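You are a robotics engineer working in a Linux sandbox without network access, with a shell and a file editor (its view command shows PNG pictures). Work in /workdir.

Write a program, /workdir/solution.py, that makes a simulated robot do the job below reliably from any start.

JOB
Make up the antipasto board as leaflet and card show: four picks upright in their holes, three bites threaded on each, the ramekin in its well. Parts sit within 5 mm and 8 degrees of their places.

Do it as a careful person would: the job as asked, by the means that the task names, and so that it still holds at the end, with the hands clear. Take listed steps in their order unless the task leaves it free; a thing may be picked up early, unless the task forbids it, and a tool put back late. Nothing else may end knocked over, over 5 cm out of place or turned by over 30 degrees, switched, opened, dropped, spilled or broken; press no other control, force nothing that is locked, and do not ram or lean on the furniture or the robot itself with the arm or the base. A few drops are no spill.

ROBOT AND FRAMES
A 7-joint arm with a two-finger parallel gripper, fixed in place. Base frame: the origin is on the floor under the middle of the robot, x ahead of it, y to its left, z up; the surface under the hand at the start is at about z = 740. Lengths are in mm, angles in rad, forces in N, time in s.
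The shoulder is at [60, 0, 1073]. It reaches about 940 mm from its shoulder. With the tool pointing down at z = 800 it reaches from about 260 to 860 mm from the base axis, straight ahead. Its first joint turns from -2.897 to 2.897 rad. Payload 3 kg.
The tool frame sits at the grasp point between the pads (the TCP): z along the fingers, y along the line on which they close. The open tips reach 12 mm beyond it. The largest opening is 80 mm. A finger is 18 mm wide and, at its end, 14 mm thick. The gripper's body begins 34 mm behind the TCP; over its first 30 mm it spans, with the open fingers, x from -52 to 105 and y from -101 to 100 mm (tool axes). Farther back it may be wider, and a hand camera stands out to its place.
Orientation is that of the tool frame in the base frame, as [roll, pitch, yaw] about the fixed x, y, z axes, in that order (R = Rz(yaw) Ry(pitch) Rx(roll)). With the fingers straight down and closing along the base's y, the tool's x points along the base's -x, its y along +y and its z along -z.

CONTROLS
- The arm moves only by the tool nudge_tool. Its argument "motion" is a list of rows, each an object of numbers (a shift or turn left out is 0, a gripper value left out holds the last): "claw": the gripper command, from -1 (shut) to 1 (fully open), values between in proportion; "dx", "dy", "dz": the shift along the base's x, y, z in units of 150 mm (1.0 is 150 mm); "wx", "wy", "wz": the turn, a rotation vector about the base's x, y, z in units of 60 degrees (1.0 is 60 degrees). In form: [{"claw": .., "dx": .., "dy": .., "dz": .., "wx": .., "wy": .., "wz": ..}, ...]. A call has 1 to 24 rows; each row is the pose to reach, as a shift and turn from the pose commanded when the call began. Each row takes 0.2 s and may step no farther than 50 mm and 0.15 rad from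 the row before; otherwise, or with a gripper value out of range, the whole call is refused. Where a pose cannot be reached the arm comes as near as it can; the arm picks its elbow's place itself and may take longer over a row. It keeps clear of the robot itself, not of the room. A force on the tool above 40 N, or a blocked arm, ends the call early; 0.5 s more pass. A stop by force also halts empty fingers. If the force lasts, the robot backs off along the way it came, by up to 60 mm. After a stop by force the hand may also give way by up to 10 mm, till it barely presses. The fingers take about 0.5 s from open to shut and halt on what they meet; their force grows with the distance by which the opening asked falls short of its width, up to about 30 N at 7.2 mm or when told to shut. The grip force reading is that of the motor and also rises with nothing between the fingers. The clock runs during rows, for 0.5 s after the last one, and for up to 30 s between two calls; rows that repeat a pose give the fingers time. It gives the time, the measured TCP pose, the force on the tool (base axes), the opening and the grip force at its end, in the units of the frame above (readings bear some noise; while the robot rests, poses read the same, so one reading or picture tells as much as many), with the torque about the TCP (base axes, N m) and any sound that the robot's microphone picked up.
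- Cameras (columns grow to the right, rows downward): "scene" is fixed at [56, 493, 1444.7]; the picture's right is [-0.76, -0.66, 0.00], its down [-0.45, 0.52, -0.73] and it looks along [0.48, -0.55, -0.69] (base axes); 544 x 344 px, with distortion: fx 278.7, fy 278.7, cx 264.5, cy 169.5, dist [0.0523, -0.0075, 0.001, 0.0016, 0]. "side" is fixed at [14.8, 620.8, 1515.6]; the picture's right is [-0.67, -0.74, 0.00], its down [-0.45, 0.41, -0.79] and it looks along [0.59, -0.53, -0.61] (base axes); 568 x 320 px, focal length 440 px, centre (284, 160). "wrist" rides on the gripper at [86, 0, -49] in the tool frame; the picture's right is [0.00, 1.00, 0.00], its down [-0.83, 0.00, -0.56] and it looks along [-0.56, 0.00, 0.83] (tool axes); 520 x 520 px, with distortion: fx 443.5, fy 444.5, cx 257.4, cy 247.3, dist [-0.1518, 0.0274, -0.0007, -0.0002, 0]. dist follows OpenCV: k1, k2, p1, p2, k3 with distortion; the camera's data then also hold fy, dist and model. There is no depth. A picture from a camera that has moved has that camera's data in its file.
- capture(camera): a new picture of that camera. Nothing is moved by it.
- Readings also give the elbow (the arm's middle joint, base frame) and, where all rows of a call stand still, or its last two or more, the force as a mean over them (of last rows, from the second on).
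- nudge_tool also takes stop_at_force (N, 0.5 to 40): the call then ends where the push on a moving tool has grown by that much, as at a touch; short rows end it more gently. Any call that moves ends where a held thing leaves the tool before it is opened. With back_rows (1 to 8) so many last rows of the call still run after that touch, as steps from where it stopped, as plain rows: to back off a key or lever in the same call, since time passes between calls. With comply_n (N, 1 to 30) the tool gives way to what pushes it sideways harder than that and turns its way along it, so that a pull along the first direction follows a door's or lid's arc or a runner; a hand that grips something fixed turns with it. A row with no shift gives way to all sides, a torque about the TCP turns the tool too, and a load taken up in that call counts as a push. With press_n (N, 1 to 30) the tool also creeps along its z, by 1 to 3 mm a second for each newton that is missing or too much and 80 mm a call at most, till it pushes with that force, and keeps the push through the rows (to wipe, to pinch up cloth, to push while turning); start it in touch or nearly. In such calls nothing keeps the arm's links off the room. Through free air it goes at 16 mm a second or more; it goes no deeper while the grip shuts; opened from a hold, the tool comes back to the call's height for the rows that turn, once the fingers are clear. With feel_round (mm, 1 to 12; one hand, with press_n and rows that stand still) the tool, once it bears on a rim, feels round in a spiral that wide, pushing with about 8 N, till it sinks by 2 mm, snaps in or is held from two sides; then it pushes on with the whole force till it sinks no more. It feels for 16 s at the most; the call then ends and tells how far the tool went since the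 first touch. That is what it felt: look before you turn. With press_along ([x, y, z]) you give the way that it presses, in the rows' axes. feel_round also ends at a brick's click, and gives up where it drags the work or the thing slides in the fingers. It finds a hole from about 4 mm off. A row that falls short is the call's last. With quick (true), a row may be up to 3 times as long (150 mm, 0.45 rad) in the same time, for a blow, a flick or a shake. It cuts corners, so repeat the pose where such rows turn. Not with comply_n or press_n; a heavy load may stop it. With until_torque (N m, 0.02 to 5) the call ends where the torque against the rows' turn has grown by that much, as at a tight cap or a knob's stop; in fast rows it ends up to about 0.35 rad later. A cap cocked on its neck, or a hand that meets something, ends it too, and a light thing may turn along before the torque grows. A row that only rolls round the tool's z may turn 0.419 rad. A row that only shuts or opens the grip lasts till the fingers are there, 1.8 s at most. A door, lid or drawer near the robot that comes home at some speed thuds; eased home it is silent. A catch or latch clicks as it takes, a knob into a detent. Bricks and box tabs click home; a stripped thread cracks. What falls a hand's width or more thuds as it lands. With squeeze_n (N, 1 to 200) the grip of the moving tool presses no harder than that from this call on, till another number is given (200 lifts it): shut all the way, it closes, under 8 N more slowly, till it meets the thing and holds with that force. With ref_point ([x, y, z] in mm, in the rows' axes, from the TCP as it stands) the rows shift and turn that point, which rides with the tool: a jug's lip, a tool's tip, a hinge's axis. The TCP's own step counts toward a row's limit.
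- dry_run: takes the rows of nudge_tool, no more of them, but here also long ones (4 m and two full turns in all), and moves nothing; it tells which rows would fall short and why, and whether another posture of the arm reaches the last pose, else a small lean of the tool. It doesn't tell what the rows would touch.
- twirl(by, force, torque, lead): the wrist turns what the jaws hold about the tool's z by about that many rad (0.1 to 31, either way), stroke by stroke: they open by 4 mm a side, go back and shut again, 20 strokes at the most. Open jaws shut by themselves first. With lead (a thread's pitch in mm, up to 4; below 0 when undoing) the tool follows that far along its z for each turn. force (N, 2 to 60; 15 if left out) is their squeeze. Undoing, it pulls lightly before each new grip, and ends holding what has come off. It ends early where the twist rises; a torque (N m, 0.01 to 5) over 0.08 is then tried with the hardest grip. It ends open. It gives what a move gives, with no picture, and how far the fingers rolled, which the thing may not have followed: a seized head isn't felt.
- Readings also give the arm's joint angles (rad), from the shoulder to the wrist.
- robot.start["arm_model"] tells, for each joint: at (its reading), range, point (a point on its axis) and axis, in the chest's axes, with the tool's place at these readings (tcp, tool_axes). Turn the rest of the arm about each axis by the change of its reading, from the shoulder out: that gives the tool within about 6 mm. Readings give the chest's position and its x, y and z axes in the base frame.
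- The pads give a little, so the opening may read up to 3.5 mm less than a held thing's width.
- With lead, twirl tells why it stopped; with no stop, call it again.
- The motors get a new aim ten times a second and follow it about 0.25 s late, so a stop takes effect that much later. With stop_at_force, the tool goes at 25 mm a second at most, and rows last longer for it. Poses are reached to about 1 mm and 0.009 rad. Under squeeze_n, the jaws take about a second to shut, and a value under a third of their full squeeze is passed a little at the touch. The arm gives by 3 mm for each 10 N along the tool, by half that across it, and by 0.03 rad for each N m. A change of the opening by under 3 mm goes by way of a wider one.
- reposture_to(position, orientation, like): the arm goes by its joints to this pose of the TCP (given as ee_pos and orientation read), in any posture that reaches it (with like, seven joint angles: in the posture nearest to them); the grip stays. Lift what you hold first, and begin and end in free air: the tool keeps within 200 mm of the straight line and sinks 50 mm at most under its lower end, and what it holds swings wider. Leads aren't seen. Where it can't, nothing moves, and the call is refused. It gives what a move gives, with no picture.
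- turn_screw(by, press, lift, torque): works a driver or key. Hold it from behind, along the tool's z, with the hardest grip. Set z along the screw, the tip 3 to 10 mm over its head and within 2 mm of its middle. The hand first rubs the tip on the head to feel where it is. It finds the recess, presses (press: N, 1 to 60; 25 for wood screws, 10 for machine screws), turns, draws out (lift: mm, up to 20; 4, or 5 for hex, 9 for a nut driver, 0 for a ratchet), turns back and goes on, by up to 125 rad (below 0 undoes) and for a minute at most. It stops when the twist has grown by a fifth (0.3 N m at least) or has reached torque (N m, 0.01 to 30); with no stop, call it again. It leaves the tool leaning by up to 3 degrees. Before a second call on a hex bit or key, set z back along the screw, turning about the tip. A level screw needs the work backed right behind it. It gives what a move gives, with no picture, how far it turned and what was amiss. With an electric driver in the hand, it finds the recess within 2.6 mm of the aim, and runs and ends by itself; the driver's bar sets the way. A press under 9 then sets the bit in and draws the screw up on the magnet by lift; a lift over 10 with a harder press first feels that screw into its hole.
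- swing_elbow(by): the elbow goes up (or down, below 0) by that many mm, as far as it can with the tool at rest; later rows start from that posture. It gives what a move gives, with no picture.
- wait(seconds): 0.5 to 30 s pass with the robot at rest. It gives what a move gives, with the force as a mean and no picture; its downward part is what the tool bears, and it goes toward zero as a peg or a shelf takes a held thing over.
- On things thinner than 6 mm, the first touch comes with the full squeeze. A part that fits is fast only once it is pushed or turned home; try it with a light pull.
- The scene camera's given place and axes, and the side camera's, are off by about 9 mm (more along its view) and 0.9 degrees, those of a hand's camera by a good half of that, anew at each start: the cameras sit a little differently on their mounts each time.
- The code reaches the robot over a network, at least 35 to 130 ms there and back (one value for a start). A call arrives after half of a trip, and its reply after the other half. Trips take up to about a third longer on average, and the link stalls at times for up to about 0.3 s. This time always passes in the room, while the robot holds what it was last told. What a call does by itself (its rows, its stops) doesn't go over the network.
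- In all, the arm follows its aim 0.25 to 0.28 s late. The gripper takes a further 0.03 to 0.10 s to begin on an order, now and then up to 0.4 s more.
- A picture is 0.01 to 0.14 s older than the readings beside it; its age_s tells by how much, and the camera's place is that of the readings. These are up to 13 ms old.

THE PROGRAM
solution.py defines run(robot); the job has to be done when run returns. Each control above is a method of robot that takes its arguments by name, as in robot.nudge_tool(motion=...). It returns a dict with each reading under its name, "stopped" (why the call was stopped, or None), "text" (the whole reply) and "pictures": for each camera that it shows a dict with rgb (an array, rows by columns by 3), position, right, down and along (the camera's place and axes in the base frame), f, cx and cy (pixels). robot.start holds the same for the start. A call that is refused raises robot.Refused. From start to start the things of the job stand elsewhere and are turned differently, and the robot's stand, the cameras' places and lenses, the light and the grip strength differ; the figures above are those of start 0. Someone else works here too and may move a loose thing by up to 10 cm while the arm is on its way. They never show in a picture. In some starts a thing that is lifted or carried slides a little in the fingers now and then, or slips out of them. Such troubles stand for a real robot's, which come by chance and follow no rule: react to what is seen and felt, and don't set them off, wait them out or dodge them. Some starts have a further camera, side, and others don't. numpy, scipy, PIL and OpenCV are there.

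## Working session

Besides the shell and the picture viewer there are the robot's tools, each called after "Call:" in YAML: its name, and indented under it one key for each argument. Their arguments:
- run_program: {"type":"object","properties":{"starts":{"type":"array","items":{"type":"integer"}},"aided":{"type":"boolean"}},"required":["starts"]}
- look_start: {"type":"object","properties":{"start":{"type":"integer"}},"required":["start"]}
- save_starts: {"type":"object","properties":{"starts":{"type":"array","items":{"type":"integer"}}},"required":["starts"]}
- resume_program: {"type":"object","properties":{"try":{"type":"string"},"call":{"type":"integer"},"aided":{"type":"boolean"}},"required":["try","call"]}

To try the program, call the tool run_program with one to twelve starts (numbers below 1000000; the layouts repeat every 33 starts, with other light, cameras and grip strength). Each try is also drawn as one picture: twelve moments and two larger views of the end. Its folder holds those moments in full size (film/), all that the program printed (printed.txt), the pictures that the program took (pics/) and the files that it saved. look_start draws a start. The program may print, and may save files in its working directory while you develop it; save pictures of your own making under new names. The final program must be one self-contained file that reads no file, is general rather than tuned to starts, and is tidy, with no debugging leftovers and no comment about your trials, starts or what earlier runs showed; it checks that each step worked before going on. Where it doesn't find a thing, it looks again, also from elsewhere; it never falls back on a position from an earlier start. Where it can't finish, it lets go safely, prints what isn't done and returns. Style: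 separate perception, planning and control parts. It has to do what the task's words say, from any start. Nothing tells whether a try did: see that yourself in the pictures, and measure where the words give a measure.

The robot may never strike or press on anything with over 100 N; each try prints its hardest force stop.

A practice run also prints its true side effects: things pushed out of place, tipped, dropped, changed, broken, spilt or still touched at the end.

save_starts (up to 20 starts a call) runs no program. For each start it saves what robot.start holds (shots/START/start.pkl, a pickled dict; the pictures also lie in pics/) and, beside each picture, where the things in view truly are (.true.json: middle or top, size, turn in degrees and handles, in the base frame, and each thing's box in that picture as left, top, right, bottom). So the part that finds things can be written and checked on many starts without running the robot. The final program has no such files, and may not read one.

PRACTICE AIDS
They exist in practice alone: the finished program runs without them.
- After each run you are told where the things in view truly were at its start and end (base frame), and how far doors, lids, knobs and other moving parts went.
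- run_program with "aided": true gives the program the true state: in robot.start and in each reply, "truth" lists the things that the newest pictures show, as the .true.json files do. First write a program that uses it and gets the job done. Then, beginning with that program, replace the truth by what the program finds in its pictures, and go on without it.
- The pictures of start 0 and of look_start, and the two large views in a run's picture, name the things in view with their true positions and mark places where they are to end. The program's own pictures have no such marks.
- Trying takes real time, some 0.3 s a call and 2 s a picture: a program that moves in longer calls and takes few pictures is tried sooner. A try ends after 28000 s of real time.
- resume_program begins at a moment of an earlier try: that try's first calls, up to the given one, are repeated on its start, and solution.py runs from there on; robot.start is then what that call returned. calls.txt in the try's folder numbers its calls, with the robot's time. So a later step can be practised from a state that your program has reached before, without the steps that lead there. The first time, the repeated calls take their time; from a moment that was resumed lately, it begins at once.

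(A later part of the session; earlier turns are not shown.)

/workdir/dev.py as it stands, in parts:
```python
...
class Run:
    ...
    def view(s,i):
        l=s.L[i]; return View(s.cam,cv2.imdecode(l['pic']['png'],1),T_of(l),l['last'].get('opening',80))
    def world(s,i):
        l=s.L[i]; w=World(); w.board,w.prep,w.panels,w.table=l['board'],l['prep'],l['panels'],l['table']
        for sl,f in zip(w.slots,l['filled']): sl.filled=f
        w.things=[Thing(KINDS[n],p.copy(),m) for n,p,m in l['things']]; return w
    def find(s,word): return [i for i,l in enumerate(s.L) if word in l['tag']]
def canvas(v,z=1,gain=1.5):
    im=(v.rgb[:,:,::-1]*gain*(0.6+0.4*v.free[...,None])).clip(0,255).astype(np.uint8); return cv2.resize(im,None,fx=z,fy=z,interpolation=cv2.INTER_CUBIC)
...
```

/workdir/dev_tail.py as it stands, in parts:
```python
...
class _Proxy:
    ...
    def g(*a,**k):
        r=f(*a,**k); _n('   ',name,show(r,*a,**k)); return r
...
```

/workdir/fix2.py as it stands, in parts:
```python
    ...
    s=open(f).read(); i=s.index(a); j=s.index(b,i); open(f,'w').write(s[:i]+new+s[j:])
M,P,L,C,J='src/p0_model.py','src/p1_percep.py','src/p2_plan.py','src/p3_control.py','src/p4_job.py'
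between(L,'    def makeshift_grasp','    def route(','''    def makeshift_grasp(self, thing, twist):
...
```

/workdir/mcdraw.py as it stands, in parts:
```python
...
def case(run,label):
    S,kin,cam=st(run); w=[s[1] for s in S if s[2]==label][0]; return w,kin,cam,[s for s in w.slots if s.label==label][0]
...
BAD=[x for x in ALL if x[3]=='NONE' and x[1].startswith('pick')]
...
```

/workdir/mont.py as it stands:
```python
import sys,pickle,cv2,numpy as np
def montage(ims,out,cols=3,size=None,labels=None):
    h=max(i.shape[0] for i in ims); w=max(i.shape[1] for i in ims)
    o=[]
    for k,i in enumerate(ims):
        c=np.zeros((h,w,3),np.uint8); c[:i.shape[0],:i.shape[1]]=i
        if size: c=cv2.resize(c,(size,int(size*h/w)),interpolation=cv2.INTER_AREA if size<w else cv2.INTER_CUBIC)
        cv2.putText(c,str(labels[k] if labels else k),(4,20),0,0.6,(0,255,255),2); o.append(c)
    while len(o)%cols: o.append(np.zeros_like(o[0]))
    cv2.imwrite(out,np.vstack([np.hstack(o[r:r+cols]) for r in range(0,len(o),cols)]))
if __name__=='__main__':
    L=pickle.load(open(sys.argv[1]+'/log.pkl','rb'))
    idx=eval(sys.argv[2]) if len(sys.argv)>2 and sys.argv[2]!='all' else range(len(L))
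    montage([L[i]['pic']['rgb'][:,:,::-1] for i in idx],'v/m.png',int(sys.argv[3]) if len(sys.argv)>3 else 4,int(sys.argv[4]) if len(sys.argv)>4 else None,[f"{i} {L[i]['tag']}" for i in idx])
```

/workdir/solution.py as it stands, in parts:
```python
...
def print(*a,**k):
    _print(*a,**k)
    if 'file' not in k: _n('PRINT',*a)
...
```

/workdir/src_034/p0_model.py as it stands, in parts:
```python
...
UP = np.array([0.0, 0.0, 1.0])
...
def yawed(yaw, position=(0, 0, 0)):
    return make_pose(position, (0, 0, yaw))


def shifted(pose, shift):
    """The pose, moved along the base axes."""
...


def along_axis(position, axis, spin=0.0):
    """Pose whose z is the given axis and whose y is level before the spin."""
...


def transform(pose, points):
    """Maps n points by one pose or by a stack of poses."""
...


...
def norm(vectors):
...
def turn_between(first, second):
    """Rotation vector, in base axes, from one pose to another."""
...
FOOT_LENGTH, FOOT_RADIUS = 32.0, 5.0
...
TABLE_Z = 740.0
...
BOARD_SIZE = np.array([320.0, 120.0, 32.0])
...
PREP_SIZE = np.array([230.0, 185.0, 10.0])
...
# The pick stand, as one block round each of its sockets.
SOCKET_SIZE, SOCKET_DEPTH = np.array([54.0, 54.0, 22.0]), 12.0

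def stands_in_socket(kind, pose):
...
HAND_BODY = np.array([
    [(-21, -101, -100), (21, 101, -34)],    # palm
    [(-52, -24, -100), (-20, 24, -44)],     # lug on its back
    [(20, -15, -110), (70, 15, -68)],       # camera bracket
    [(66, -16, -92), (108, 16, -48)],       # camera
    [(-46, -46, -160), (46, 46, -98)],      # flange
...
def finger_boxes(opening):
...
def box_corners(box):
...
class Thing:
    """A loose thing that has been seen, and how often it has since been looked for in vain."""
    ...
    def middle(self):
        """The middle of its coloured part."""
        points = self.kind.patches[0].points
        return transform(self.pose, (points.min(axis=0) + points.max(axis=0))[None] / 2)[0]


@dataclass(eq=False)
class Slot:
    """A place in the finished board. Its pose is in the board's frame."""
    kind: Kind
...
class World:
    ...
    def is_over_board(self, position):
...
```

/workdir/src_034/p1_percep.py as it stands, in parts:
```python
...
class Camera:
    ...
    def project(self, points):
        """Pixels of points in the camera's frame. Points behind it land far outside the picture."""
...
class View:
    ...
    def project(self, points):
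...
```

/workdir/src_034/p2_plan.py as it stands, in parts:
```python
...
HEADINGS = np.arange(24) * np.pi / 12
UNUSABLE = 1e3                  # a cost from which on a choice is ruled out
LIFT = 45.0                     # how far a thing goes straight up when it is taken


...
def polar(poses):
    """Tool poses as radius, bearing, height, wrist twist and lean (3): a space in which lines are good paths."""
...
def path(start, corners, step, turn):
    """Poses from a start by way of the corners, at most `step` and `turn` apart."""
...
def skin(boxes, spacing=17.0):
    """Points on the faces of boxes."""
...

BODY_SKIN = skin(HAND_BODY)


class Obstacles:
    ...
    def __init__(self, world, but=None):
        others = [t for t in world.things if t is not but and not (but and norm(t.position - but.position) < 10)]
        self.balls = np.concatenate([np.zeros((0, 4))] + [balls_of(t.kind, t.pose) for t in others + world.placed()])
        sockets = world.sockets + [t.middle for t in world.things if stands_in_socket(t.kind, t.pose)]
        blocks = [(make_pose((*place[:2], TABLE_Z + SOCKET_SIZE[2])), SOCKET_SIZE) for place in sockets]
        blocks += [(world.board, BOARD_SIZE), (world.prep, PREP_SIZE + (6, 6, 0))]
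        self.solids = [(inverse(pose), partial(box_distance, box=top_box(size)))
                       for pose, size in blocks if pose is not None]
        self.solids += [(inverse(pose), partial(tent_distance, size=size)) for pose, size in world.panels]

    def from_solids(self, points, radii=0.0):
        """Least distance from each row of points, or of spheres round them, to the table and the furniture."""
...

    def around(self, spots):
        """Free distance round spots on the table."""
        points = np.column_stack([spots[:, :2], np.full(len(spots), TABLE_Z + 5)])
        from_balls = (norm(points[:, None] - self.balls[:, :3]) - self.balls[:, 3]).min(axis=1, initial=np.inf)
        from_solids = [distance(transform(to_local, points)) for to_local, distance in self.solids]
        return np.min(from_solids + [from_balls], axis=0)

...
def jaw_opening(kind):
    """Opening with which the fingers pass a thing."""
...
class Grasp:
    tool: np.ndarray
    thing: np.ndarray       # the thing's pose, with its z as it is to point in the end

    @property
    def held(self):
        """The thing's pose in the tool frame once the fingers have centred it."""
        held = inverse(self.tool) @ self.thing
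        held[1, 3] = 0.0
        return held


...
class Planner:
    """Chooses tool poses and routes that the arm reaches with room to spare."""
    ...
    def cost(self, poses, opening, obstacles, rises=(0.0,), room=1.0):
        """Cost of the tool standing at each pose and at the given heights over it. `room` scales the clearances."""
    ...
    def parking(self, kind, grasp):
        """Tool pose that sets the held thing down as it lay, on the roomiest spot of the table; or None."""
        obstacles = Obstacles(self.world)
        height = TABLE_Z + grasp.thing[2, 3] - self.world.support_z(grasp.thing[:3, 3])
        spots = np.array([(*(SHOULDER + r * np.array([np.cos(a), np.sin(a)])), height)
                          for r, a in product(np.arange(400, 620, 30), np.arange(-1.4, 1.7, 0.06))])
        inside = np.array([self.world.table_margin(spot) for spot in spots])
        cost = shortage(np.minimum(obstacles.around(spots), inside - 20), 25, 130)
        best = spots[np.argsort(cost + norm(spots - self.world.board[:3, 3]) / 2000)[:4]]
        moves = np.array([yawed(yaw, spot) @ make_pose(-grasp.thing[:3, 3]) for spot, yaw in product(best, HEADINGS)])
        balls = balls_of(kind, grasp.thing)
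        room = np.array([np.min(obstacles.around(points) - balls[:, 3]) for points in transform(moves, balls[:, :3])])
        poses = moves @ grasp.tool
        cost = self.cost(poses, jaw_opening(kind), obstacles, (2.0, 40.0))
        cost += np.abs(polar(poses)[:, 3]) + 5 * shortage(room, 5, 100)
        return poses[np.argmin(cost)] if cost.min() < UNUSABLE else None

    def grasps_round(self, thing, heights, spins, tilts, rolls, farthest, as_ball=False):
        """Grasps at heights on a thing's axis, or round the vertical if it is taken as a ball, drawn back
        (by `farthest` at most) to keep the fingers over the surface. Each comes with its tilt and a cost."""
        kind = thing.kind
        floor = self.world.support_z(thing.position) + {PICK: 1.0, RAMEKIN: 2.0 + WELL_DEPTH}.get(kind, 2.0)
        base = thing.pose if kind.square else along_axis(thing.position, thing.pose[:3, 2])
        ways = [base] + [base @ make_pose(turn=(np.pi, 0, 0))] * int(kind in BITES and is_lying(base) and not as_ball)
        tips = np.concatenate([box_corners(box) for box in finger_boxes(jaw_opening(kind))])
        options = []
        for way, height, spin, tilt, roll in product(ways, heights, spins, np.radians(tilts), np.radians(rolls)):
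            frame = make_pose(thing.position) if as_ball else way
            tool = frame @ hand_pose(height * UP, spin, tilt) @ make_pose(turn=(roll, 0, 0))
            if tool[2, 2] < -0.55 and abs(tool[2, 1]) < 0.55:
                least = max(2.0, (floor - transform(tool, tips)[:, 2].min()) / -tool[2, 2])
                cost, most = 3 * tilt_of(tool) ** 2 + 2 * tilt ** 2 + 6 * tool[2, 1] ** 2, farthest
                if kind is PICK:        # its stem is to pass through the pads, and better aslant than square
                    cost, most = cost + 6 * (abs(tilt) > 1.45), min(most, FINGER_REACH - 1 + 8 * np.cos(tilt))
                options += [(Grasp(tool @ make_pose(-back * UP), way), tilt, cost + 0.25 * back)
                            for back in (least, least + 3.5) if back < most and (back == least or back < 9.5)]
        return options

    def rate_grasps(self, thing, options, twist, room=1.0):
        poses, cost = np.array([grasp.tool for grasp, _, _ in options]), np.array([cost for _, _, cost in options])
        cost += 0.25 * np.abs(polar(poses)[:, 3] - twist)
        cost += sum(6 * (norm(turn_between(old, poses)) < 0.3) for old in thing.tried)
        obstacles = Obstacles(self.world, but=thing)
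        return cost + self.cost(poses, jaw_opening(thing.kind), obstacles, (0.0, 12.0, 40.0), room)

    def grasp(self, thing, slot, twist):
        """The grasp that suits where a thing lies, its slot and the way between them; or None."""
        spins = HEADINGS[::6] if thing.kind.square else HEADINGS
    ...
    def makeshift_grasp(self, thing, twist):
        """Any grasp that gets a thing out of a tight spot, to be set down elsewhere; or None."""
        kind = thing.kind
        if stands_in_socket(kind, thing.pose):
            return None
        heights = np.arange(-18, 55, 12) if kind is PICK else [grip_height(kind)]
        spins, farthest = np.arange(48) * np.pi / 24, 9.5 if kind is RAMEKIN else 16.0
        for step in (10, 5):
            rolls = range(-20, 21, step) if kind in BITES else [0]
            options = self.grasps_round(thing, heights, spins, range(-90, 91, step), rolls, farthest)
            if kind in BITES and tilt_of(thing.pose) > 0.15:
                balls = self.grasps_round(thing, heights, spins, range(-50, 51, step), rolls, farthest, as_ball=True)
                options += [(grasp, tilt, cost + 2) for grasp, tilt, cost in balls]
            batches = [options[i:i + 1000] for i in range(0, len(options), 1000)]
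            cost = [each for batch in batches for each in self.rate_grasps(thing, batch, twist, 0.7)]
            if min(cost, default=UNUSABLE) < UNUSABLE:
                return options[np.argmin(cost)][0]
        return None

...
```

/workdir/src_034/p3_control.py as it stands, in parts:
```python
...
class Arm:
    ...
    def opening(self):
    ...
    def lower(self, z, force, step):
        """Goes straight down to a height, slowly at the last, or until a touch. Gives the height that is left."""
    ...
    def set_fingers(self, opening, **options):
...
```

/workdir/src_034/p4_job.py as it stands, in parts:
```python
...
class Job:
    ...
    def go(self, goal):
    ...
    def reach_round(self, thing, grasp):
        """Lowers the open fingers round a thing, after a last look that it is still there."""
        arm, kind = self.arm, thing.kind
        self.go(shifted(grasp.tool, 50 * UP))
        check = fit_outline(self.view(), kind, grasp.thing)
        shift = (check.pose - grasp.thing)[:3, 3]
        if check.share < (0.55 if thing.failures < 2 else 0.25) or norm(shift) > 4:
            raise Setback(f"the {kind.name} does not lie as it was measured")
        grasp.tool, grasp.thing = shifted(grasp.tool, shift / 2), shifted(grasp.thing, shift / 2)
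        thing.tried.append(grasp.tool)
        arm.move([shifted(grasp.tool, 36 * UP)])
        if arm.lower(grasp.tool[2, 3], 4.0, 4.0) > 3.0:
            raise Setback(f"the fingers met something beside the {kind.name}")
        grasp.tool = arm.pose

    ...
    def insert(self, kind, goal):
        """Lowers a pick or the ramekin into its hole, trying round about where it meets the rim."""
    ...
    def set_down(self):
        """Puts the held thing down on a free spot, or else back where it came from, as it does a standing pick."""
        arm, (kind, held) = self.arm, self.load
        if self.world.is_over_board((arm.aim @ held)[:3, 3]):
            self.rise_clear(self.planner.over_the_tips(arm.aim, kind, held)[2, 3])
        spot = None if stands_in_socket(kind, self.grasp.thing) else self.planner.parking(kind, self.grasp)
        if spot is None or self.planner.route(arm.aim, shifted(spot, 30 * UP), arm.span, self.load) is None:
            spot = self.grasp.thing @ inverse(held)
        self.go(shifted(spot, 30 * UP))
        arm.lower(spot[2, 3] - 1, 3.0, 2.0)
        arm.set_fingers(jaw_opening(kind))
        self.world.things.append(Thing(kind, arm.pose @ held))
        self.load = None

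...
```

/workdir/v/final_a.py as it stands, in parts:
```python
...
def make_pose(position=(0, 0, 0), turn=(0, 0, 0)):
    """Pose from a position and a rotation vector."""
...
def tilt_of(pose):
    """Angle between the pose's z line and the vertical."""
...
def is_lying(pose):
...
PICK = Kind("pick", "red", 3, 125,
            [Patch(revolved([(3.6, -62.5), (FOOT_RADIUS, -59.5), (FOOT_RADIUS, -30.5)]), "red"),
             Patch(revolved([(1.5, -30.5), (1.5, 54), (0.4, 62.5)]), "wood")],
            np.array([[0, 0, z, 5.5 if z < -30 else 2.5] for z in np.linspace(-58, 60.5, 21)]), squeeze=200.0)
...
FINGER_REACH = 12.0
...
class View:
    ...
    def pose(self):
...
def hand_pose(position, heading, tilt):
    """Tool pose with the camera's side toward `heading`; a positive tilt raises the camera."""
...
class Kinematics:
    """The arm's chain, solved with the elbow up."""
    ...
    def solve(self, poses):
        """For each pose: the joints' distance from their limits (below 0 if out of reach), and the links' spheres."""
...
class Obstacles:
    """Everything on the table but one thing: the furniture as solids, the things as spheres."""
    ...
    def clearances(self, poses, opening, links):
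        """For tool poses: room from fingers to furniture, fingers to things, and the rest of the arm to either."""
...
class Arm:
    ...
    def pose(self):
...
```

Call:
run_program:
  starts: [112,96]
  aided: true

```text
start 112: the program ran to its end; ended at 413 s after 188 calls; force stops 0; side effects: none; picture: runs/036_start112/film.png
truly, at the start (base frame, mm): antipasto board middle [602.0, 71.0, 756.0], turned -177.0 degrees; cocktail pick middle [683.0, 360.0, 812.0], turned -99.0 degrees; cocktail pick middle [677.0, 321.0, 812.0], turned -99.0 degrees; cocktail pick middle [670.0, 281.0, 812.0], turned -99.0 degrees; cocktail pick middle [664.0, 242.0, 812.0], turned -99.0 degrees; olive ramekin middle [446.0, 276.0, 757.0], turned 95.0 degrees; mozzarella ball middle [664.0, -49.0, 752.0], turned 56.0 degrees; cherry tomato middle [707.0, -266.0, 762.0], turned -49.0 degrees; green olive middle [608.0, -300.0, 762.0], turned 52.0 degrees; salami chunk middle [652.0, -374.0, 748.0], turned -100.0 degrees; cheese cube middle [734.0, -197.0, 760.0], turned -105.0 degrees; green olive middle [817.0, -190.0, 752.0], turned -134.0 degrees; mozzarella ball middle [838.0, -103.0, 752.0], turned 60.0 degrees; cherry tomato middle [500.0, -249.0, 752.0], turned -39.0 degrees; green olive middle [465.0, -106.0, 752.0], turned 73.0 degrees; salami chunk middle [763.0, -101.0, 758.0], turned -43.0 degrees
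truly, at the end (base frame, mm): antipasto board middle [602.0, 71.0, 756.0], turned -177.0 degrees; cocktail pick middle [683.0, 360.0, 812.0], turned -99.0 degrees; cocktail pick middle [677.0, 320.0, 812.0], turned -99.0 degrees; cocktail pick middle [670.0, 281.0, 812.0], turned -99.0 degrees; cocktail pick middle [597.0, -45.0, 745.0], turned 104.0 degrees; olive ramekin middle [446.0, 276.0, 757.0], turned 95.0 degrees; mozzarella ball middle [664.0, -49.0, 752.0], turned 56.0 degrees; cherry tomato middle [707.0, -266.0, 762.0], turned -49.0 degrees; green olive middle [608.0, -300.0, 762.0], turned 52.0 degrees; salami chunk middle [652.0, -374.0, 748.0], turned -100.0 degrees; cheese cube middle [734.0, -197.0, 760.0], turned -105.0 degrees; green olive middle [817.0, -190.0, 752.0], turned -134.0 degrees; mozzarella ball middle [838.0, -103.0, 752.0], turned 60.0 degrees; cherry tomato middle [500.0, -249.0, 752.0], turned -39.0 degrees; green olive middle [465.0, -106.0, 752.0], turned 73.0 degrees; salami chunk middle [763.0, -101.0, 758.0], turned -43.0 degrees
side gap 7.5 at [531.   0. 743.]
pose [  6.3  69.2 -25.9] tilt 89.5 ([6.7, 68.6, -27.0], 90, None)
pinch option 14
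left 0.3 [550.9, -6.2, 758.5] [-0.2, -0.4, -0.4]
opening 31.1 [-0.5, -0.2, -0.1]
held 31.1 ([5.7, 70.6, 3.0], 90, None)
pose [  6.3  68.6 -25.8] tilt 89.4 ([6.7, 68.6, -27.0], 90, None)
no pinch
pose [  6.4  68.6 -26.3] tilt 89.8 ([6.7, 68.6, -27.0], 90, None)
pinch option 13
left 0.8 [551.9, -7.1, 758.7] [0.8, 0.2, 0.3]
opening 31.3 [0.4, -0.4, -0.1]
held 31.3 ([7.6, 67.6, 2.0], 89, None)
pose [  5.8  68.  -26.4] tilt 89.7 ([5.6, 67.6, -27.0], 90, None)
no pinch
pose [  6.   68.1 -26.2] tilt 89.8 ([5.6, 67.6, -27.0], 90, None)
no pinch
pose [  5.7  68.2 -25.8] tilt 89.3 ([5.6, 67.6, -27.0], 90, None)
press offset 6.0 travel 9.0
left 2.8 [585.4, -3.6, 758.3] [0.1, -0.8, -0.1]
True None [585.0, -11.4, 758.0] [0.0, -1.0, 2.3]
pose [  7.9  75.  -26.1] tilt 89.8 ([7.9, 74.5, -27.0], 90, None)
no press
pose [  7.7  74.9 -26.1] tilt 90.0 ([7.9, 74.5, -27.0], 90, None)
press offset -3.0 travel 30
left 2.9 [582.7, -2.5, 758.3] [0.1, -0.5, 0.5]
True None [583.4, -31.7, 757.9] [0.5, 0.3, 4.0]
pose [  9.4  95.1 -25.8] tilt 89.8 ([9.9, 95.5, -27.0], 90, None)
press offset -6.0 travel 30
left 2.5 [581.7, -20.3, 758.1] [-0.2, 0.0, 0.7]
True None [585.5, -50.2, 758.0] [0.0, -0.9, 3.8]
([9.8, 115.5, -27.0], 90, None)
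Giving up: done
Not done: pick 1, pick 2, pick 3, pick 4, mozzarella on pick 1, salami on pick 2, mozzarella on pick 3, salami on pick 4, tomato on pick 1, cheese on pick 2, tomato on pick 3, cheese on pick 4, olive on pick 1, olive on pick 2, olive on pick 3, olive on pick 4, ramekin in its well

start 96: the program ran to its end; ended at 312 s after 147 calls; force stops 0; side effects: none; picture: runs/036_start96/film.png
truly, at the start (base frame, mm): antipasto board middle [467.0, 277.0, 756.0], turned 141.0 degrees; cocktail pick middle [617.0, 604.0, 812.0], turned -91.0 degrees; cocktail pick middle [616.0, 564.0, 812.0], turned -91.0 degrees; cocktail pick middle [615.0, 524.0, 812.0], turned -91.0 degrees; cocktail pick middle [614.0, 484.0, 812.0], turned -91.0 degrees; olive ramekin middle [735.0, 418.0, 757.0], turned 19.0 degrees; mozzarella ball middle [746.0, -253.0, 752.0], turned 89.0 degrees; cherry tomato middle [731.0, 128.0, 752.0], turned -107.0 degrees; green olive middle [627.0, -137.0, 762.0], turned 118.0 degrees; salami chunk middle [625.0, -291.0, 748.0], turned -21.0 degrees; cheese cube middle [760.0, -32.0, 750.0], turned 46.0 degrees; green olive middle [581.0, -138.0, 762.0], turned 102.0 degrees; mozzarella ball middle [478.0, -150.0, 752.0], turned 176.0 degrees; cherry tomato middle [757.0, 60.0, 752.0], turned 115.0 degrees; green olive middle [508.0, 43.0, 750.0], turned -89.0 degrees; salami chunk middle [708.0, -66.0, 758.0], turned 46.0 degrees
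truly, at the end (base frame, mm): antipasto board middle [467.0, 277.0, 756.0], turned 141.0 degrees; cocktail pick middle [617.0, 604.0, 812.0], turned -91.0 degrees; cocktail pick middle [616.0, 564.0, 812.0], turned -91.0 degrees; cocktail pick middle [615.0, 524.0, 812.0], turned -91.0 degrees; cocktail pick middle [479.0, 150.0, 745.0], turned 34.0 degrees; olive ramekin middle [735.0, 418.0, 757.0], turned 19.0 degrees; mozzarella ball middle [746.0, -253.0, 752.0], turned 89.0 degrees; cherry tomato middle [731.0, 128.0, 752.0], turned -107.0 degrees; green olive middle [627.0, -137.0, 762.0], turned 118.0 degrees; salami chunk middle [625.0, -291.0, 748.0], turned -21.0 degrees; cheese cube middle [760.0, -32.0, 750.0], turned 46.0 degrees; green olive middle [581.0, -138.0, 762.0], turned 102.0 degrees; mozzarella ball middle [478.0, -150.0, 752.0], turned 176.0 degrees; cherry tomato middle [757.0, 60.0, 752.0], turned 115.0 degrees; green olive middle [508.0, 43.0, 750.0], turned -89.0 degrees; salami chunk middle [708.0, -66.0, 758.0], turned 46.0 degrees
side gap 7.7 at [443. 209. 743.]
pose [-89.7  90.6 -26.4] tilt 90.0 ([-89.4, 90.8, -27.0], 90, None)
no pinch
pose [-89.9  90.8 -26.1] tilt 90.0 ([-89.4, 90.8, -27.0], 90, None)
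no pinch
pose [-89.6  90.7 -26.2] tilt 89.9 ([-89.4, 90.8, -27.0], 90, None)
no pinch
pose [-89.9  90.9 -26. ] tilt 90.1 ([-89.4, 90.8, -27.0], 90, None)
no pinch
pose [-89.8  90.7 -26.3] tilt 89.9 ([-89.4, 90.8, -27.0], 90, None)
no pinch
pose [-89.9  90.9 -25.9] tilt 90.0 ([-89.4, 90.8, -27.0], 90, None)
no press
pose [-89.9  90.7 -26. ] tilt 90.0 ([-89.4, 90.8, -27.0], 90, None)
no press
pose [-89.8  90.9 -26. ] tilt 90.0 ([-89.4, 90.8, -27.0], 90, None)
no press
pose [-89.8  90.8 -25.9] tilt 90.0 ([-89.4, 90.8, -27.0], 90, None)
no press
([-89.4, 90.8, -27.0], 90, None)
Giving up: done
Not done: pick 1, pick 2, pick 3, pick 4, mozzarella on pick 1, salami on pick 2, mozzarella on pick 3, salami on pick 4, tomato on pick 1, cheese on pick 2, tomato on pick 3, cheese on pick 4, olive on pick 1, olive on pick 2, olive on pick 3, olive on pick 4, ramekin in its well
```

```bash
cd /workdir && cp v/final_a.py solution.py && cat > t_x.py <<'EOF'
from dev import *
for run in ('036_start96','036_start112'):
    r=Run(run); idx=[i for i,l in enumerate(r.L) if l['tag'].startswith('_truth') or '_truth' in l['tag']]
    for i in idx[:4]:
        w=r.world(i); print(run,i,r.L[i]['tag'])
        print([(t.kind.name,np.round(t.position).tolist(),round(float(tilt_of(t.pose)),1),t.missed) for t in w.things if t.kind is PICK])
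        thing=[t for t in w.things if t.kind is PICK and is_lying(t.pose)][0]
        axis=thing.pose[:3,2]; yaw=np.arctan2(axis[1],axis[0]); obs=Obstacles(w,but=thing); kin=Kinematics(r.S)
        opts=np.array([hand_pose(thing.middle,yaw+s*np.pi/2,t)@make_pose((x,0,-FINGER_REACH-1.5)) for s in (1,-1) for t in (0,) for x in (-5,0,5)])
        m,links=kin.solve(opts); print(m,np.array(obs.clearances(opts,45,links)))
EOF
python3 t_x.py
```

```text
036_start96 18 _truth<_hover2<put_in<_run_picks
[('pick', [615.0, 524.0, 812.0], 0.0, 0), ('pick', [616.0, 564.0, 812.0], 0.0, 0), ('pick', [617.0, 604.0, 812.0], 0.0, 0), ('pick', [479.0, 150.0, 746.0], 1.6, 0)]
[0.11 0.12 0.13 0.13 0.12 0.11] [[-1.94 -3.94 -6.96 -6.96 -3.94 -1.94]
 [90.9  92.01 93.34 93.34 92.01 90.9 ]
 [21.06 21.06 21.06 21.06 21.06 21.06]]
036_start96 23 _truth<_hover2<put_in<_run_picks
[('pick', [615.0, 524.0, 812.0], 0.0, 0), ('pick', [616.0, 564.0, 812.0], 0.0, 0), ('pick', [617.0, 604.0, 812.0], 0.0, 0), ('pick', [479.0, 150.0, 746.0], 1.6, 0)]
[0.11 0.12 0.13 0.13 0.12 0.11] [[-1.73 -3.59 -6.75 -6.75 -3.59 -1.73]
 [90.73 91.84 93.17 93.17 91.84 90.73]
 [21.41 21.41 21.41 21.41 21.41 21.41]]
036_start96 28 _truth<_hover2<put_in<_run_picks
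[('pick', [615.0, 524.0, 812.0], 0.0, 0), ('pick', [616.0, 564.0, 812.0], 0.0, 0), ('pick', [617.0, 604.0, 812.0], 0.0, 0), ('pick', [479.0, 150.0, 746.0], 1.6, 0)]
[0.11 0.12 0.13 0.13 0.12 0.11] [[-1.84 -3.75 -6.86 -6.86 -3.75 -1.84]
 [90.96 92.07 93.4  93.4  92.07 90.96]
 [21.25 21.25 21.25 21.25 21.25 21.25]]
036_start96 33 _truth<_hover2<put_in<_run_picks
[('pick', [615.0, 524.0, 812.0], 0.0, 0), ('pick', [616.0, 564.0, 812.0], 0.0, 0), ('pick', [617.0, 604.0, 812.0], 0.0, 0), ('pick', [479.0, 150.0, 746.0], 1.6, 0)]
[0.11 0.12 0.13 0.13 0.12 0.11] [[-1.63 -3.43 -6.66 -6.66 -3.43 -1.63]
 [90.66 91.77 93.1  93.1  91.77 90.66]
 [21.57 21.57 21.57 21.57 21.57 21.57]]
036_start112 18 _truth<_hover2<put_in<_run_picks
[('pick', [672.0, 284.0, 812.0], 0.0, 0), ('pick', [678.0, 321.0, 812.0], 0.0, 0), ('pick', [684.0, 361.0, 812.0], 0.0, 0), ('pick', [598.0, 1.0, 746.0], 1.6, 0), ('pick', [608.0, 2.0, 745.0], 1.6, 1)]
[0.22 0.22 0.22 0.22 0.22 0.22] [[-1.33 -4.26 -9.25 -9.25 -4.26 -1.33]
 [59.18 61.66 64.38 64.38 61.66 59.18]
 [21.21 21.21 21.21 21.21 21.21 21.21]]
036_start112 19 _truth<_hover2<put_in<_run_picks
[('pick', [672.0, 284.0, 812.0], 0.0, 0), ('pick', [678.0, 321.0, 812.0], 0.0, 0), ('pick', [684.0, 361.0, 812.0], 0.0, 0), ('pick', [598.0, 1.0, 746.0], 1.6, 0), ('pick', [608.0, 2.0, 745.0], 1.6, 1)]
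[0.22 0.22 0.22 0.22 0.22 0.22] [[-1.33 -4.26 -9.25 -9.25 -4.26 -1.33]
 [59.18 61.66 64.38 64.38 61.66 59.18]
 [21.21 21.21 21.21 21.21 21.21 21.21]]
036_start112 24 _truth<_hover2<put_in<_run_picks
[('pick', [672.0, 284.0, 812.0], 0.0, 0), ('pick', [678.0, 321.0, 812.0], 0.0, 0), ('pick', [684.0, 361.0, 812.0], 0.0, 0), ('pick', [598.0, 2.0, 746.0], 1.6, 0), ('pick', [610.0, 2.0, 745.0], 1.6, 1)]
[0.22 0.22 0.22 0.22 0.22 0.22] [[-1.91 -4.83 -9.82 -9.82 -4.83 -1.91]
 [-3.31 -3.31 -3.31 -3.31 -3.31 -3.31]
 [21.19 21.19 21.19 21.19 21.19 21.19]]
036_start112 29 _truth<_hover2<put_in<_run_picks
[('pick', [672.0, 284.0, 812.0], 0.0, 0), ('pick', [678.0, 321.0, 812.0], 0.0, 0), ('pick', [684.0, 361.0, 812.0], 0.0, 0), ('pick', [598.0, 2.0, 746.0], 1.6, 0)]
[0.22 0.22 0.22 0.22 0.22 0.22] [[-1.7  -4.65 -9.64 -9.64 -4.65 -1.7 ]
 [59.5  62.03 64.79 64.79 62.03 59.5 ]
 [21.02 21.02 21.02 21.02 21.02 21.02]]
```

```bash
cd /workdir && cat > t_cov.py <<'EOF'
from mcdraw import *
def clean(w):
    w=copy.deepcopy(w) if 0 else w
    w.things=[t for t in w.things if not t.missed and not (t.kind is PICK and (w.is_over_board(t.position) or tilt_of(t.pose)>0.4))]
    return w
def best(pl,t,poses,opening):
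    if not len(poses): return UNUSABLE
    obs=Obstacles(pl.world,but=t); return min(pl.cost(poses[i:i+1000],opening,obs,(0.,12.,40.),0.7).min() for i in range(0,len(poses),1000))
out=[]
for n,(run,label,Q,how) in enumerate(BAD):
    w,kin,cam,slot=case(run,label); w=clean(w); t=Thing(PICK,Q); pl=Planner(kin,cam,w); t0=time.time()
    old=pl.makeshift_grasp(t,0) is not None
    o=pl.grasps_round(t,[-57,-51,-45,-39,-33,-27],np.arange(48)*np.pi/24,range(-90,91,5),[0],16.0)
    foot=best(pl,t,np.array([g.tool for g,_,_ in o]),17)<UNUSABLE
    yaw=np.arctan2(Q[1,2],Q[0,2])
    P=np.array([hand_pose(t.middle,yaw+s*np.pi/2+e,tl)@make_pose((x,0,-FINGER_REACH-1.8)) for s in (1,-1) for e in (0,.1,-.1,.2,-.2) for tl in np.radians(range(-40,41,10)) for x in np.arange(-7,8,1.0)])
    pinch=best(pl,t,P,42)<UNUSABLE
    side=np.cross(UP,Q[:3,2])
    P=np.array([hand_pose(transform(Q,np.array([[0,0,h]]))[0]+side*x,hd,0)@make_pose((0,0,-FINGER_REACH-1.8)) for h in (-14,10,35) for hd in yaw+HEADINGS for x in np.arange(-7,8,1.0)])
    press=best(pl,t,P,0)<UNUSABLE
    out.append((n,old,foot,pinch,press))
A=np.array(out); print('old',A[:,1].sum(),'+foot',A[:,1:3].any(1).sum(),'+pinch',A[:,1:4].any(1).sum(),'+press',A[:,1:5].any(1).sum(),'foot+press',A[:,[1,2,4]].any(1).sum(),'of',len(A))
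print('left after pinch',A[~A[:,1:4].any(1)][:,[0,4]].tolist())
EOF
python3 t_cov.py
```

```text
old 3 +foot 22 +pinch 58 +press 63 foot+press 60 of 66
left after pinch [[3, 0], [10, 0], [14, 1], [16, 0], [27, 1], [39, 1], [55, 1], [56, 1]]
```

```bash
cd /workdir && python3 - <<'EOF'
import json,glob
for f in ['shots/112/pics/000_scene.true.json']:
    d=json.load(open(f)); d=d if isinstance(d,list) else d.get('things',d)
    for t in d: print({k:v for k,v in t.items() if k!='box'})
EOF
ls runs/036_start112/pics | head -50 | tr '\n' ' '; python3 - <<'EOF'
import os; os.chdir('/workdir'); import sys; sys.path.insert(0,'.')
from dev import *
ims=[]
for run in ('036_start96','036_start112'):
    r=Run(run)
    for i in r.find('examine')[:2]:
        w=r.world(i); v=r.view(i); im=canvas(v,1)
        P=np.array([t.middle for t in w.things if stands_in_socket(t.kind,t.pose)]); a=np.linalg.svd(P[:,:2]-P[:,:2].mean(0))[2][0]
        for p in P:
            F=yawed(np.arctan2(a[1],a[0]),(*p[:2],0)); c=transform(F,np.array([(-27,-27,762),(27,-27,762),(27,27,762),(-27,27,762)],float))
            cv2.polylines(im,[v.project(c).round().astype(np.int32)],True,(0,255,255),1)
        ims.append(im)
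cv2.imwrite('v/m.png',np.vstack([np.hstack(ims[:2]),np.hstack(ims[2:])]))
EOF
```

```text
{'name': 'antipasto board', 'centre': [602.0, 71.0, 756.0], 'size': [320.0, 119.0, 32.0], 'yaw': -177.0, 'tilt': 0, 'foot_top_z': [740.0, 772.0]}
{'name': 'cocktail pick', 'centre': [683.0, 360.0, 812.0], 'size': [10.0, 10.0, 125.0], 'yaw': -99.0, 'tilt': 0, 'foot_top_z': [750.0, 875.0]}
{'name': 'cocktail pick', 'centre': [677.0, 321.0, 812.0], 'size': [10.0, 10.0, 125.0], 'yaw': -99.0, 'tilt': 0, 'foot_top_z': [750.0, 875.0]}
{'name': 'cocktail pick', 'centre': [670.0, 281.0, 812.0], 'size': [10.0, 10.0, 125.0], 'yaw': -99.0, 'tilt': 0, 'foot_top_z': [750.0, 875.0]}
{'name': 'cocktail pick', 'centre': [664.0, 242.0, 812.0], 'size': [10.0, 10.0, 125.0], 'yaw': -99.0, 'tilt': 0, 'foot_top_z': [750.0, 875.0]}
{'name': 'olive ramekin', 'centre': [446.0, 276.0, 757.0], 'size': [52.0, 52.0, 34.0], 'yaw': 95.0, 'tilt': 0, 'foot_top_z': [740.0, 774.0]}
{'name': 'mozzarella ball', 'centre': [664.0, -49.0, 752.0], 'size': [28.0, 27.0, 25.0], 'yaw': 56.0, 'tilt': 0, 'foot_top_z': [740.0, 765.0]}
{'name': 'cherry tomato', 'centre': [707.0, -266.0, 762.0], 'size': [26.0, 25.0, 24.0], 'yaw': -49.0, 'tilt': 0, 'foot_top_z': [750.0, 774.0]}
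{'name': 'green olive', 'centre': [608.0, -300.0, 762.0], 'size': [20.0, 19.0, 25.0], 'yaw': 52.0, 'tilt': 0, 'foot_top_z': [750.0, 775.0]}
{'name': 'salami chunk', 'centre': [652.0, -374.0, 748.0], 'size': [32.0, 30.0, 16.0], 'yaw': -100.0, 'tilt': 0, 'foot_top_z': [740.0, 756.0]}
{'name': 'cheese cube', 'centre': [734.0, -197.0, 760.0], 'size': [20.0, 20.0, 20.0], 'yaw': -105.0, 'tilt': 0, 'foot_top_z': [750.0, 770.0]}
{'name': 'green olive', 'centre': [817.0, -190.0, 752.0], 'size': [20.0, 19.0, 25.0], 'yaw': -134.0, 'tilt': 0, 'foot_top_z': [740.0, 765.0]}
{'name': 'mozzarella ball', 'centre': [838.0, -103.0, 752.0], 'size': [28.0, 27.0, 25.0], 'yaw': 60.0, 'tilt': 0, 'foot_top_z': [740.0, 765.0]}
{'name': 'cherry tomato', 'centre': [500.0, -249.0, 752.0], 'size': [26.0, 25.0, 24.0], 'yaw': -39.0, 'tilt': 0, 'foot_top_z': [740.0, 764.0]}
{'name': 'green olive', 'centre': [465.0, -106.0, 752.0], 'size': [20.0, 19.0, 25.0], 'yaw': 73.0, 'tilt': 0, 'foot_top_z': [740.0, 765.0]}
{'name': 'salami chunk', 'centre': [763.0, -101.0, 758.0], 'size': [32.0, 30.0, 16.0], 'yaw': -43.0, 'tilt': 0, 'foot_top_z': [750.0, 766.0]}
000_scene.json 000_scene.png 000_side.json 000_side.png 000_wrist.json 000_wrist.png 002_wrist.json 002_wrist.png 004_wrist.json 004_wrist.png 007_wrist.json 007_wrist.png 009_wrist.json 009_wrist.png 013_wrist.json 013_wrist.png 017_wrist.json 017_wrist.png 019_wrist.json 019_wrist.png 023_wrist.json 023_wrist.png 026_wrist.json 026_wrist.png 029_wrist.json 029_wrist.png 031_wrist.json 031_wrist.png 034_wrist.json 034_wrist.png 039_wrist.json 039_wrist.png 050_wrist.json 050_wrist.png 053_wrist.json 053_wrist.png 056_wrist.json 056_wrist.png 058_wrist.json 058_wrist.png 061_wrist.json 061_wrist.png 062_wrist.json 062_wrist.png 072_wrist.json 072_wrist.png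 080_wrist.json 080_wrist.png 082_wrist.json 082_wrist.png 
```

View /workdir/v/m.png

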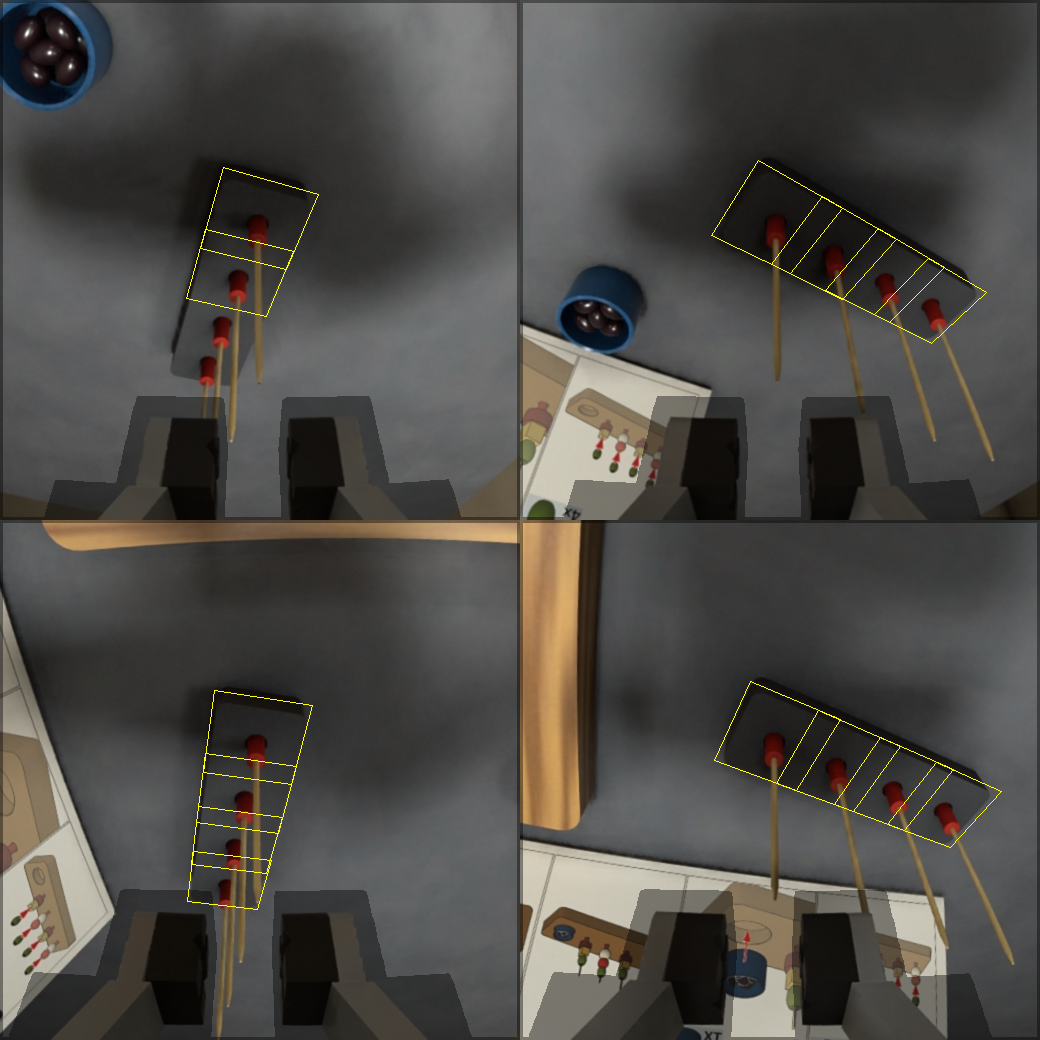

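```bash
cd /workdir && python3 - <<'EOF'
import re
def sub(f,a,b,n=1):
    s=open(f).read(); assert s.count(a)==n,(f,a,s.count(a)); open(f,'w').write(s.replace(a,b))
M,P,J='src/p0_model.py','src/p2_plan.py','src/p4_job.py'
sub(M,'np.array([54.0, 54.0, 22.0])','np.array([52.0, 52.0, 22.0])')
sub(M,'''        return transform(self.pose, (points.min(axis=0) + points.max(axis=0))[None] / 2)[0]
''','''        return transform(self.pose, (points.min(axis=0) + points.max(axis=0))[None] / 2)[0]

    def is_same(self, other):
        """Whether the other is this thing, perhaps seen a second time."""
        return norm(self.middle - other.middle) < (30 if self.kind is other.kind is PICK else 10)
''')
sub(P,'''LIFT = 45.0                     # how far a thing goes straight up when it is taken
''','''LAST_LOOK = 50.0                # how far over its grasp the hand looks at a thing once more
LIFT = 45.0                     # how far a thing goes straight up when it is taken
''')
sub(P,'''BODY_SKIN = skin(HAND_BODY)
''','''def stand_blocks(world):
    """The pick stand as a row of blocks, one round each socket."""
    sockets = world.sockets + [t.middle for t in world.things if stands_in_socket(t.kind, t.pose)]
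    links = [complex(*(first - second)[:2]) for first, second in product(sockets, repeat=2)]
    heading = np.angle(sum(link ** 2 for link in links if abs(link) < 130)) / 2
    return [(yawed(heading, (*place[:2], TABLE_Z + SOCKET_SIZE[2])), SOCKET_SIZE) for place in sockets]


BODY_SKIN = skin(HAND_BODY)
''')
sub(P,'''        others = [t for t in world.things if t is not but and not (but and norm(t.position - but.position) < 10)]
''','''        others = [t for t in world.things if not (but and but.is_same(t))]
''')
sub(P,'''        sockets = world.sockets + [t.middle for t in world.things if stands_in_socket(t.kind, t.pose)]
        blocks = [(make_pose((*place[:2], TABLE_Z + SOCKET_SIZE[2])), SOCKET_SIZE) for place in sockets]
        blocks += [(world.board, BOARD_SIZE), (world.prep, PREP_SIZE + (6, 6, 0))]
''','''        blocks = stand_blocks(world) + [(world.board, BOARD_SIZE), (world.prep, PREP_SIZE + (6, 6, 0))]
''')
sub(P,'''    def around(self, spots):
''','''    def hides(self, point, eyes):
        """For each of the eyes, whether the furniture stands between it and a point."""
        return self.from_solids(point + np.linspace(0.06, 0.5, 12)[:, None] * (eyes[:, None] - point)) < 0

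    def around(self, spots):
''')
sub(P,'''    thing: np.ndarray       # the thing's pose, with its z as it is to point in the end

''','''    thing: np.ndarray       # the thing's pose, with its z as it is to point in the end
    height: float           # where on the thing's axis the fingers close
    opening: float          # with which they pass it

''')
sub(P,'''        held[1, 3] = 0.0
        return held
''','''        held[1, 3] = -self.height * held[1, 2]
        return held


def foot_pinches(pick):
    """Grasps that take a fallen pick's foot from end to end, with one finger on the stem. They need no room
    beside the pick. Each comes with its tilt and a cost."""
    foot = along_axis(pick.middle, pick.pose[:3, 2]) @ make_pose(turn=(0, -np.pi / 2, 0))
    options = []
    for side, skew, tilt, aside in product((-1, 1), np.arange(-2, 3) * 0.08, np.arange(-4, 5) * 0.17, range(-7, 8)):
        tool = foot @ hand_pose((0, 0, 0), side * np.pi / 2 + skew, tilt) @ make_pose((aside, 0, -FINGER_REACH - 0.8))
        grasp = Grasp(tool, pick.pose, (FOOT_LENGTH - PICK.height) / 2, FOOT_LENGTH + 11)
        options.append((grasp, tilt, 6 + 3 * tilt ** 2 + 8 * abs(skew) + 0.02 * aside ** 2))
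    return options
''')
sub(P,'''        cost = self.cost(poses, jaw_opening(kind), obstacles, (2.0, 40.0))
''','''        cost = self.cost(poses, grasp.opening, obstacles, (2.0, 40.0))
''')
sub(P,'''        tips = np.concatenate([box_corners(box) for box in finger_boxes(jaw_opening(kind))])
        options = []
''','''        opening, options = jaw_opening(kind), []
        tips = np.concatenate([box_corners(box) for box in finger_boxes(opening)])
''')
sub(P,'Grasp(tool @ make_pose(-back * UP), way), tilt','Grasp(tool @ make_pose(-back * UP), way, height, opening), tilt')
sub(P,'''    def rate_grasps(self, thing, options, twist, room=1.0):
        poses, cost = np.array([grasp.tool for grasp, _, _ in options]), np.array([cost for _, _, cost in options])
        cost += 0.25 * np.abs(polar(poses)[:, 3] - twist)
        cost += sum(6 * (norm(turn_between(old, poses)) < 0.3) for old in thing.tried)
        obstacles = Obstacles(self.world, but=thing)
        return cost + self.cost(poses, jaw_opening(thing.kind), obstacles, (0.0, 12.0, 40.0), room)
''','''    def rate_grasps(self, thing, options, twist, room=1.0):
        """The whole cost of grasps that all have the same opening."""
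        grasps, _, own_costs = zip(*options)
        poses, obstacles = np.array([grasp.tool for grasp in grasps]), Obstacles(self.world, but=thing)
        cost = own_costs + 0.25 * np.abs(polar(poses)[:, 3] - twist)
        cost += sum(6 * (norm(turn_between(old, poses)) < 0.3) for old in thing.tried)
        cost += 12 * obstacles.hides(thing.middle, (shifted(poses, LAST_LOOK * UP) @ self.camera.mount)[:, :3, 3])
        return cost + self.cost(poses, grasps[0].opening, obstacles, (0.0, 12.0, 40.0), room)
''')
sub(P,'np.arange(-18, 55, 12)','np.arange(-54, 55, 12)')
sub(P,'''            batches = [options[i:i + 1000] for i in range(0, len(options), 1000)]
''','''            batches = [options[i:i + 1000] for i in range(0, len(options), 1000)]
            if kind is PICK:
                batches.append(foot_pinches(thing))
                options += batches[-1]
''')
sub(J,'''        self.go(shifted(grasp.tool, 50 * UP))
''','''        arm.asked_opening = grasp.opening
        self.go(shifted(grasp.tool, LAST_LOOK * UP))
''')
sub(J,'''        arm.lower(spot[2, 3] - 1, 3.0, 2.0)
        arm.set_fingers(jaw_opening(kind))
''','''        arm.lower(spot[2, 3] - 1, 3.0, 2.0)
        arm.set_fingers(self.grasp.opening)
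''')
EOF
cat > t_cov2.py <<'EOF'
from mcdraw import *
def clean(w):
    w.things=[t for t in w.things if not t.missed and not (t.kind is PICK and (w.is_over_board(t.position) or tilt_of(t.pose)>0.4))]
    return w
ims=[]; cnt={}
for n,(run,label,Q,how) in enumerate(BAD):
    w,kin,cam,slot=case(run,label); w=clean(w); t=Thing(PICK,Q); pl=Planner(kin,cam,w); t0=time.time()
    g=pl.makeshift_grasp(t,0); k='none' if g is None else 'pinch' if g.opening>20 else 'foot' if g.height<-25 else 'stem'; cnt[k]=cnt.get(k,0)+1
    hid=g and Obstacles(w).hides(t.middle,(shifted(g.tool,50*UP)@cam.mount)[None,:3,3])[0]
    print(n,k,'%.1fs'%(time.time()-t0),g and 'tilt %.0f held %s'%(np.degrees(tilt_of(g.tool)),g.held[:3,3]),'HIDDEN' if hid else '', '' if g is None or pl.parking(PICK,g) is not None else 'NOPARK')
print(cnt)
EOF
python3 t_cov2.py
```

```text
0 pinch 1.8s tilt 0 held [ 0.  46.5 12.8]  
1 pinch 1.2s tilt 0 held [-5.  46.5 12.8]  
2 pinch 1.1s tilt 0 held [ -6.  -46.5  12.8]  NOPARK
3 none 2.3s None  
4 pinch 1.5s tilt 10 held [ 0.  46.5 12.8]  
5 pinch 1.0s tilt 0 held [ 7.72 46.35 12.8 ]  
6 pinch 1.2s tilt 10 held [  2.  -46.5  12.8]  
7 pinch 1.1s tilt 0 held [ -7.  -46.5  12.8]  
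8 pinch 1.1s tilt 0 held [-10.72  46.35  12.8 ]  
9 pinch 1.2s tilt 29 held [  1.  -46.5  12.8]  
10 none 1.9s None  
11 foot 1.2s tilt 20 held [-50.74  -0.    -7.45]  
12 pinch 1.2s tilt 0 held [ -4.  -46.5  12.8]  
13 pinch 1.6s tilt 10 held [ 3.  46.5 12.8]  
14 none 2.9s None  
15 pinch 1.4s tilt 0 held [ 0.  46.5 12.8]  
16 none 3.0s None  
17 pinch 2.1s tilt 10 held [  0.  -46.5  12.8]  
18 pinch 1.3s tilt 10 held [ 2.  46.5 12.8]  
19 pinch 1.2s tilt 19 held [  5.  -46.5  12.8] HIDDEN 
20 pinch 1.4s tilt 10 held [ -7.  -46.5  12.8]  
21 pinch 1.2s tilt 10 held [  4.  -46.5  12.8] HIDDEN 
22 pinch 1.8s tilt 0 held [ 0.  46.5 12.8]  
23 pinch 1.4s tilt 19 held [-2.  46.5 12.8]  
24 pinch 1.5s tilt 10 held [ 0.  46.5 12.8]  
25 foot 1.3s tilt 20 held [-50.74  -0.    -7.45]  
26 pinch 1.6s tilt 19 held [ 0.5  46.35 11.56]  
27 none 2.5s None  
28 foot 1.3s tilt 10 held [53.18  0.    0.15]  
29 pinch 1.7s tilt 19 held [  2.  -46.5  12.8]  
30 pinch 1.9s tilt 10 held [ -0.  -46.5  12.8]  
31 pinch 1.8s tilt 10 held [  0.  -46.5  12.8]  
32 pinch 1.2s tilt 0 held [ -2.  -46.5  12.8]  
33 pinch 1.2s tilt 0 held [ 0.  46.5 12.8]  
34 pinch 1.5s tilt 0 held [ -7.  -46.5  12.8]  
35 pinch 1.6s tilt 0 held [ -2.  -46.5  12.8]  
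36 foot 1.1s tilt 10 held [53.18  0.    0.15]  
37 pinch 1.4s tilt 10 held [  0.  -46.5  12.8]  
38 pinch 1.1s tilt 0 held [  0.41 -45.91  12.8 ]  
39 none 2.7s None  
40 pinch 1.5s tilt 10 held [  0.  -46.5  12.8]  
41 pinch 1.6s tilt 10 held [ 0.  46.5 12.8]  
42 foot 1.1s tilt 20 held [-39.47  -0.    -3.35]  
43 pinch 1.4s tilt 10 held [ 0.  46.5 12.8]  
44 pinch 1.2s tilt 19 held [ -0.  -46.5  12.8]  
45 pinch 1.1s tilt 0 held [ -0.28 -46.35  12.8 ]  NOPARK
46 pinch 1.1s tilt 19 held [  0.  -46.5  12.8]  
47 pinch 1.3s tilt 10 held [-7.  46.5 12.8]  
48 pinch 1.7s tilt 10 held [ 0.  46.5 12.8]  
49 pinch 1.6s tilt 19 held [ 0.  46.5 12.8]  
50 pinch 1.5s tilt 0 held [ -0.  -46.5  12.8]  
51 pinch 1.2s tilt 10 held [-3.  46.5 12.8]  
52 pinch 1.5s tilt 0 held [  0.  -46.5  12.8]  
53 none 2.6s None  
54 pinch 1.1s tilt 10 held [ 5.  46.5 12.8]  
55 none 3.0s None  
56 none 2.7s None  
57 pinch 1.6s tilt 0 held [-2.  46.5 12.8]  
58 pinch 1.6s tilt 10 held [  0.  -46.5  12.8]  
59 foot 1.6s tilt 10 held [-53.18  -0.     0.15]  
60 pinch 1.6s tilt 0 held [ 0.  46.5 12.8]  
61 pinch 1.6s tilt 10 held [  0.  -46.5  12.8]  
62 stem 1.5s tilt 20 held [50.74 -0.   29.49]  
63 stem 1.2s tilt 20 held [50.74  0.   29.49]  
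64 pinch 1.1s tilt 10 held [  3.  -46.5  12.8] HIDDEN 
65 pinch 1.5s tilt 0 held [  0.  -46.5  12.8]  
{'pinch': 49, 'none': 9, 'foot': 6, 'stem': 2}
```

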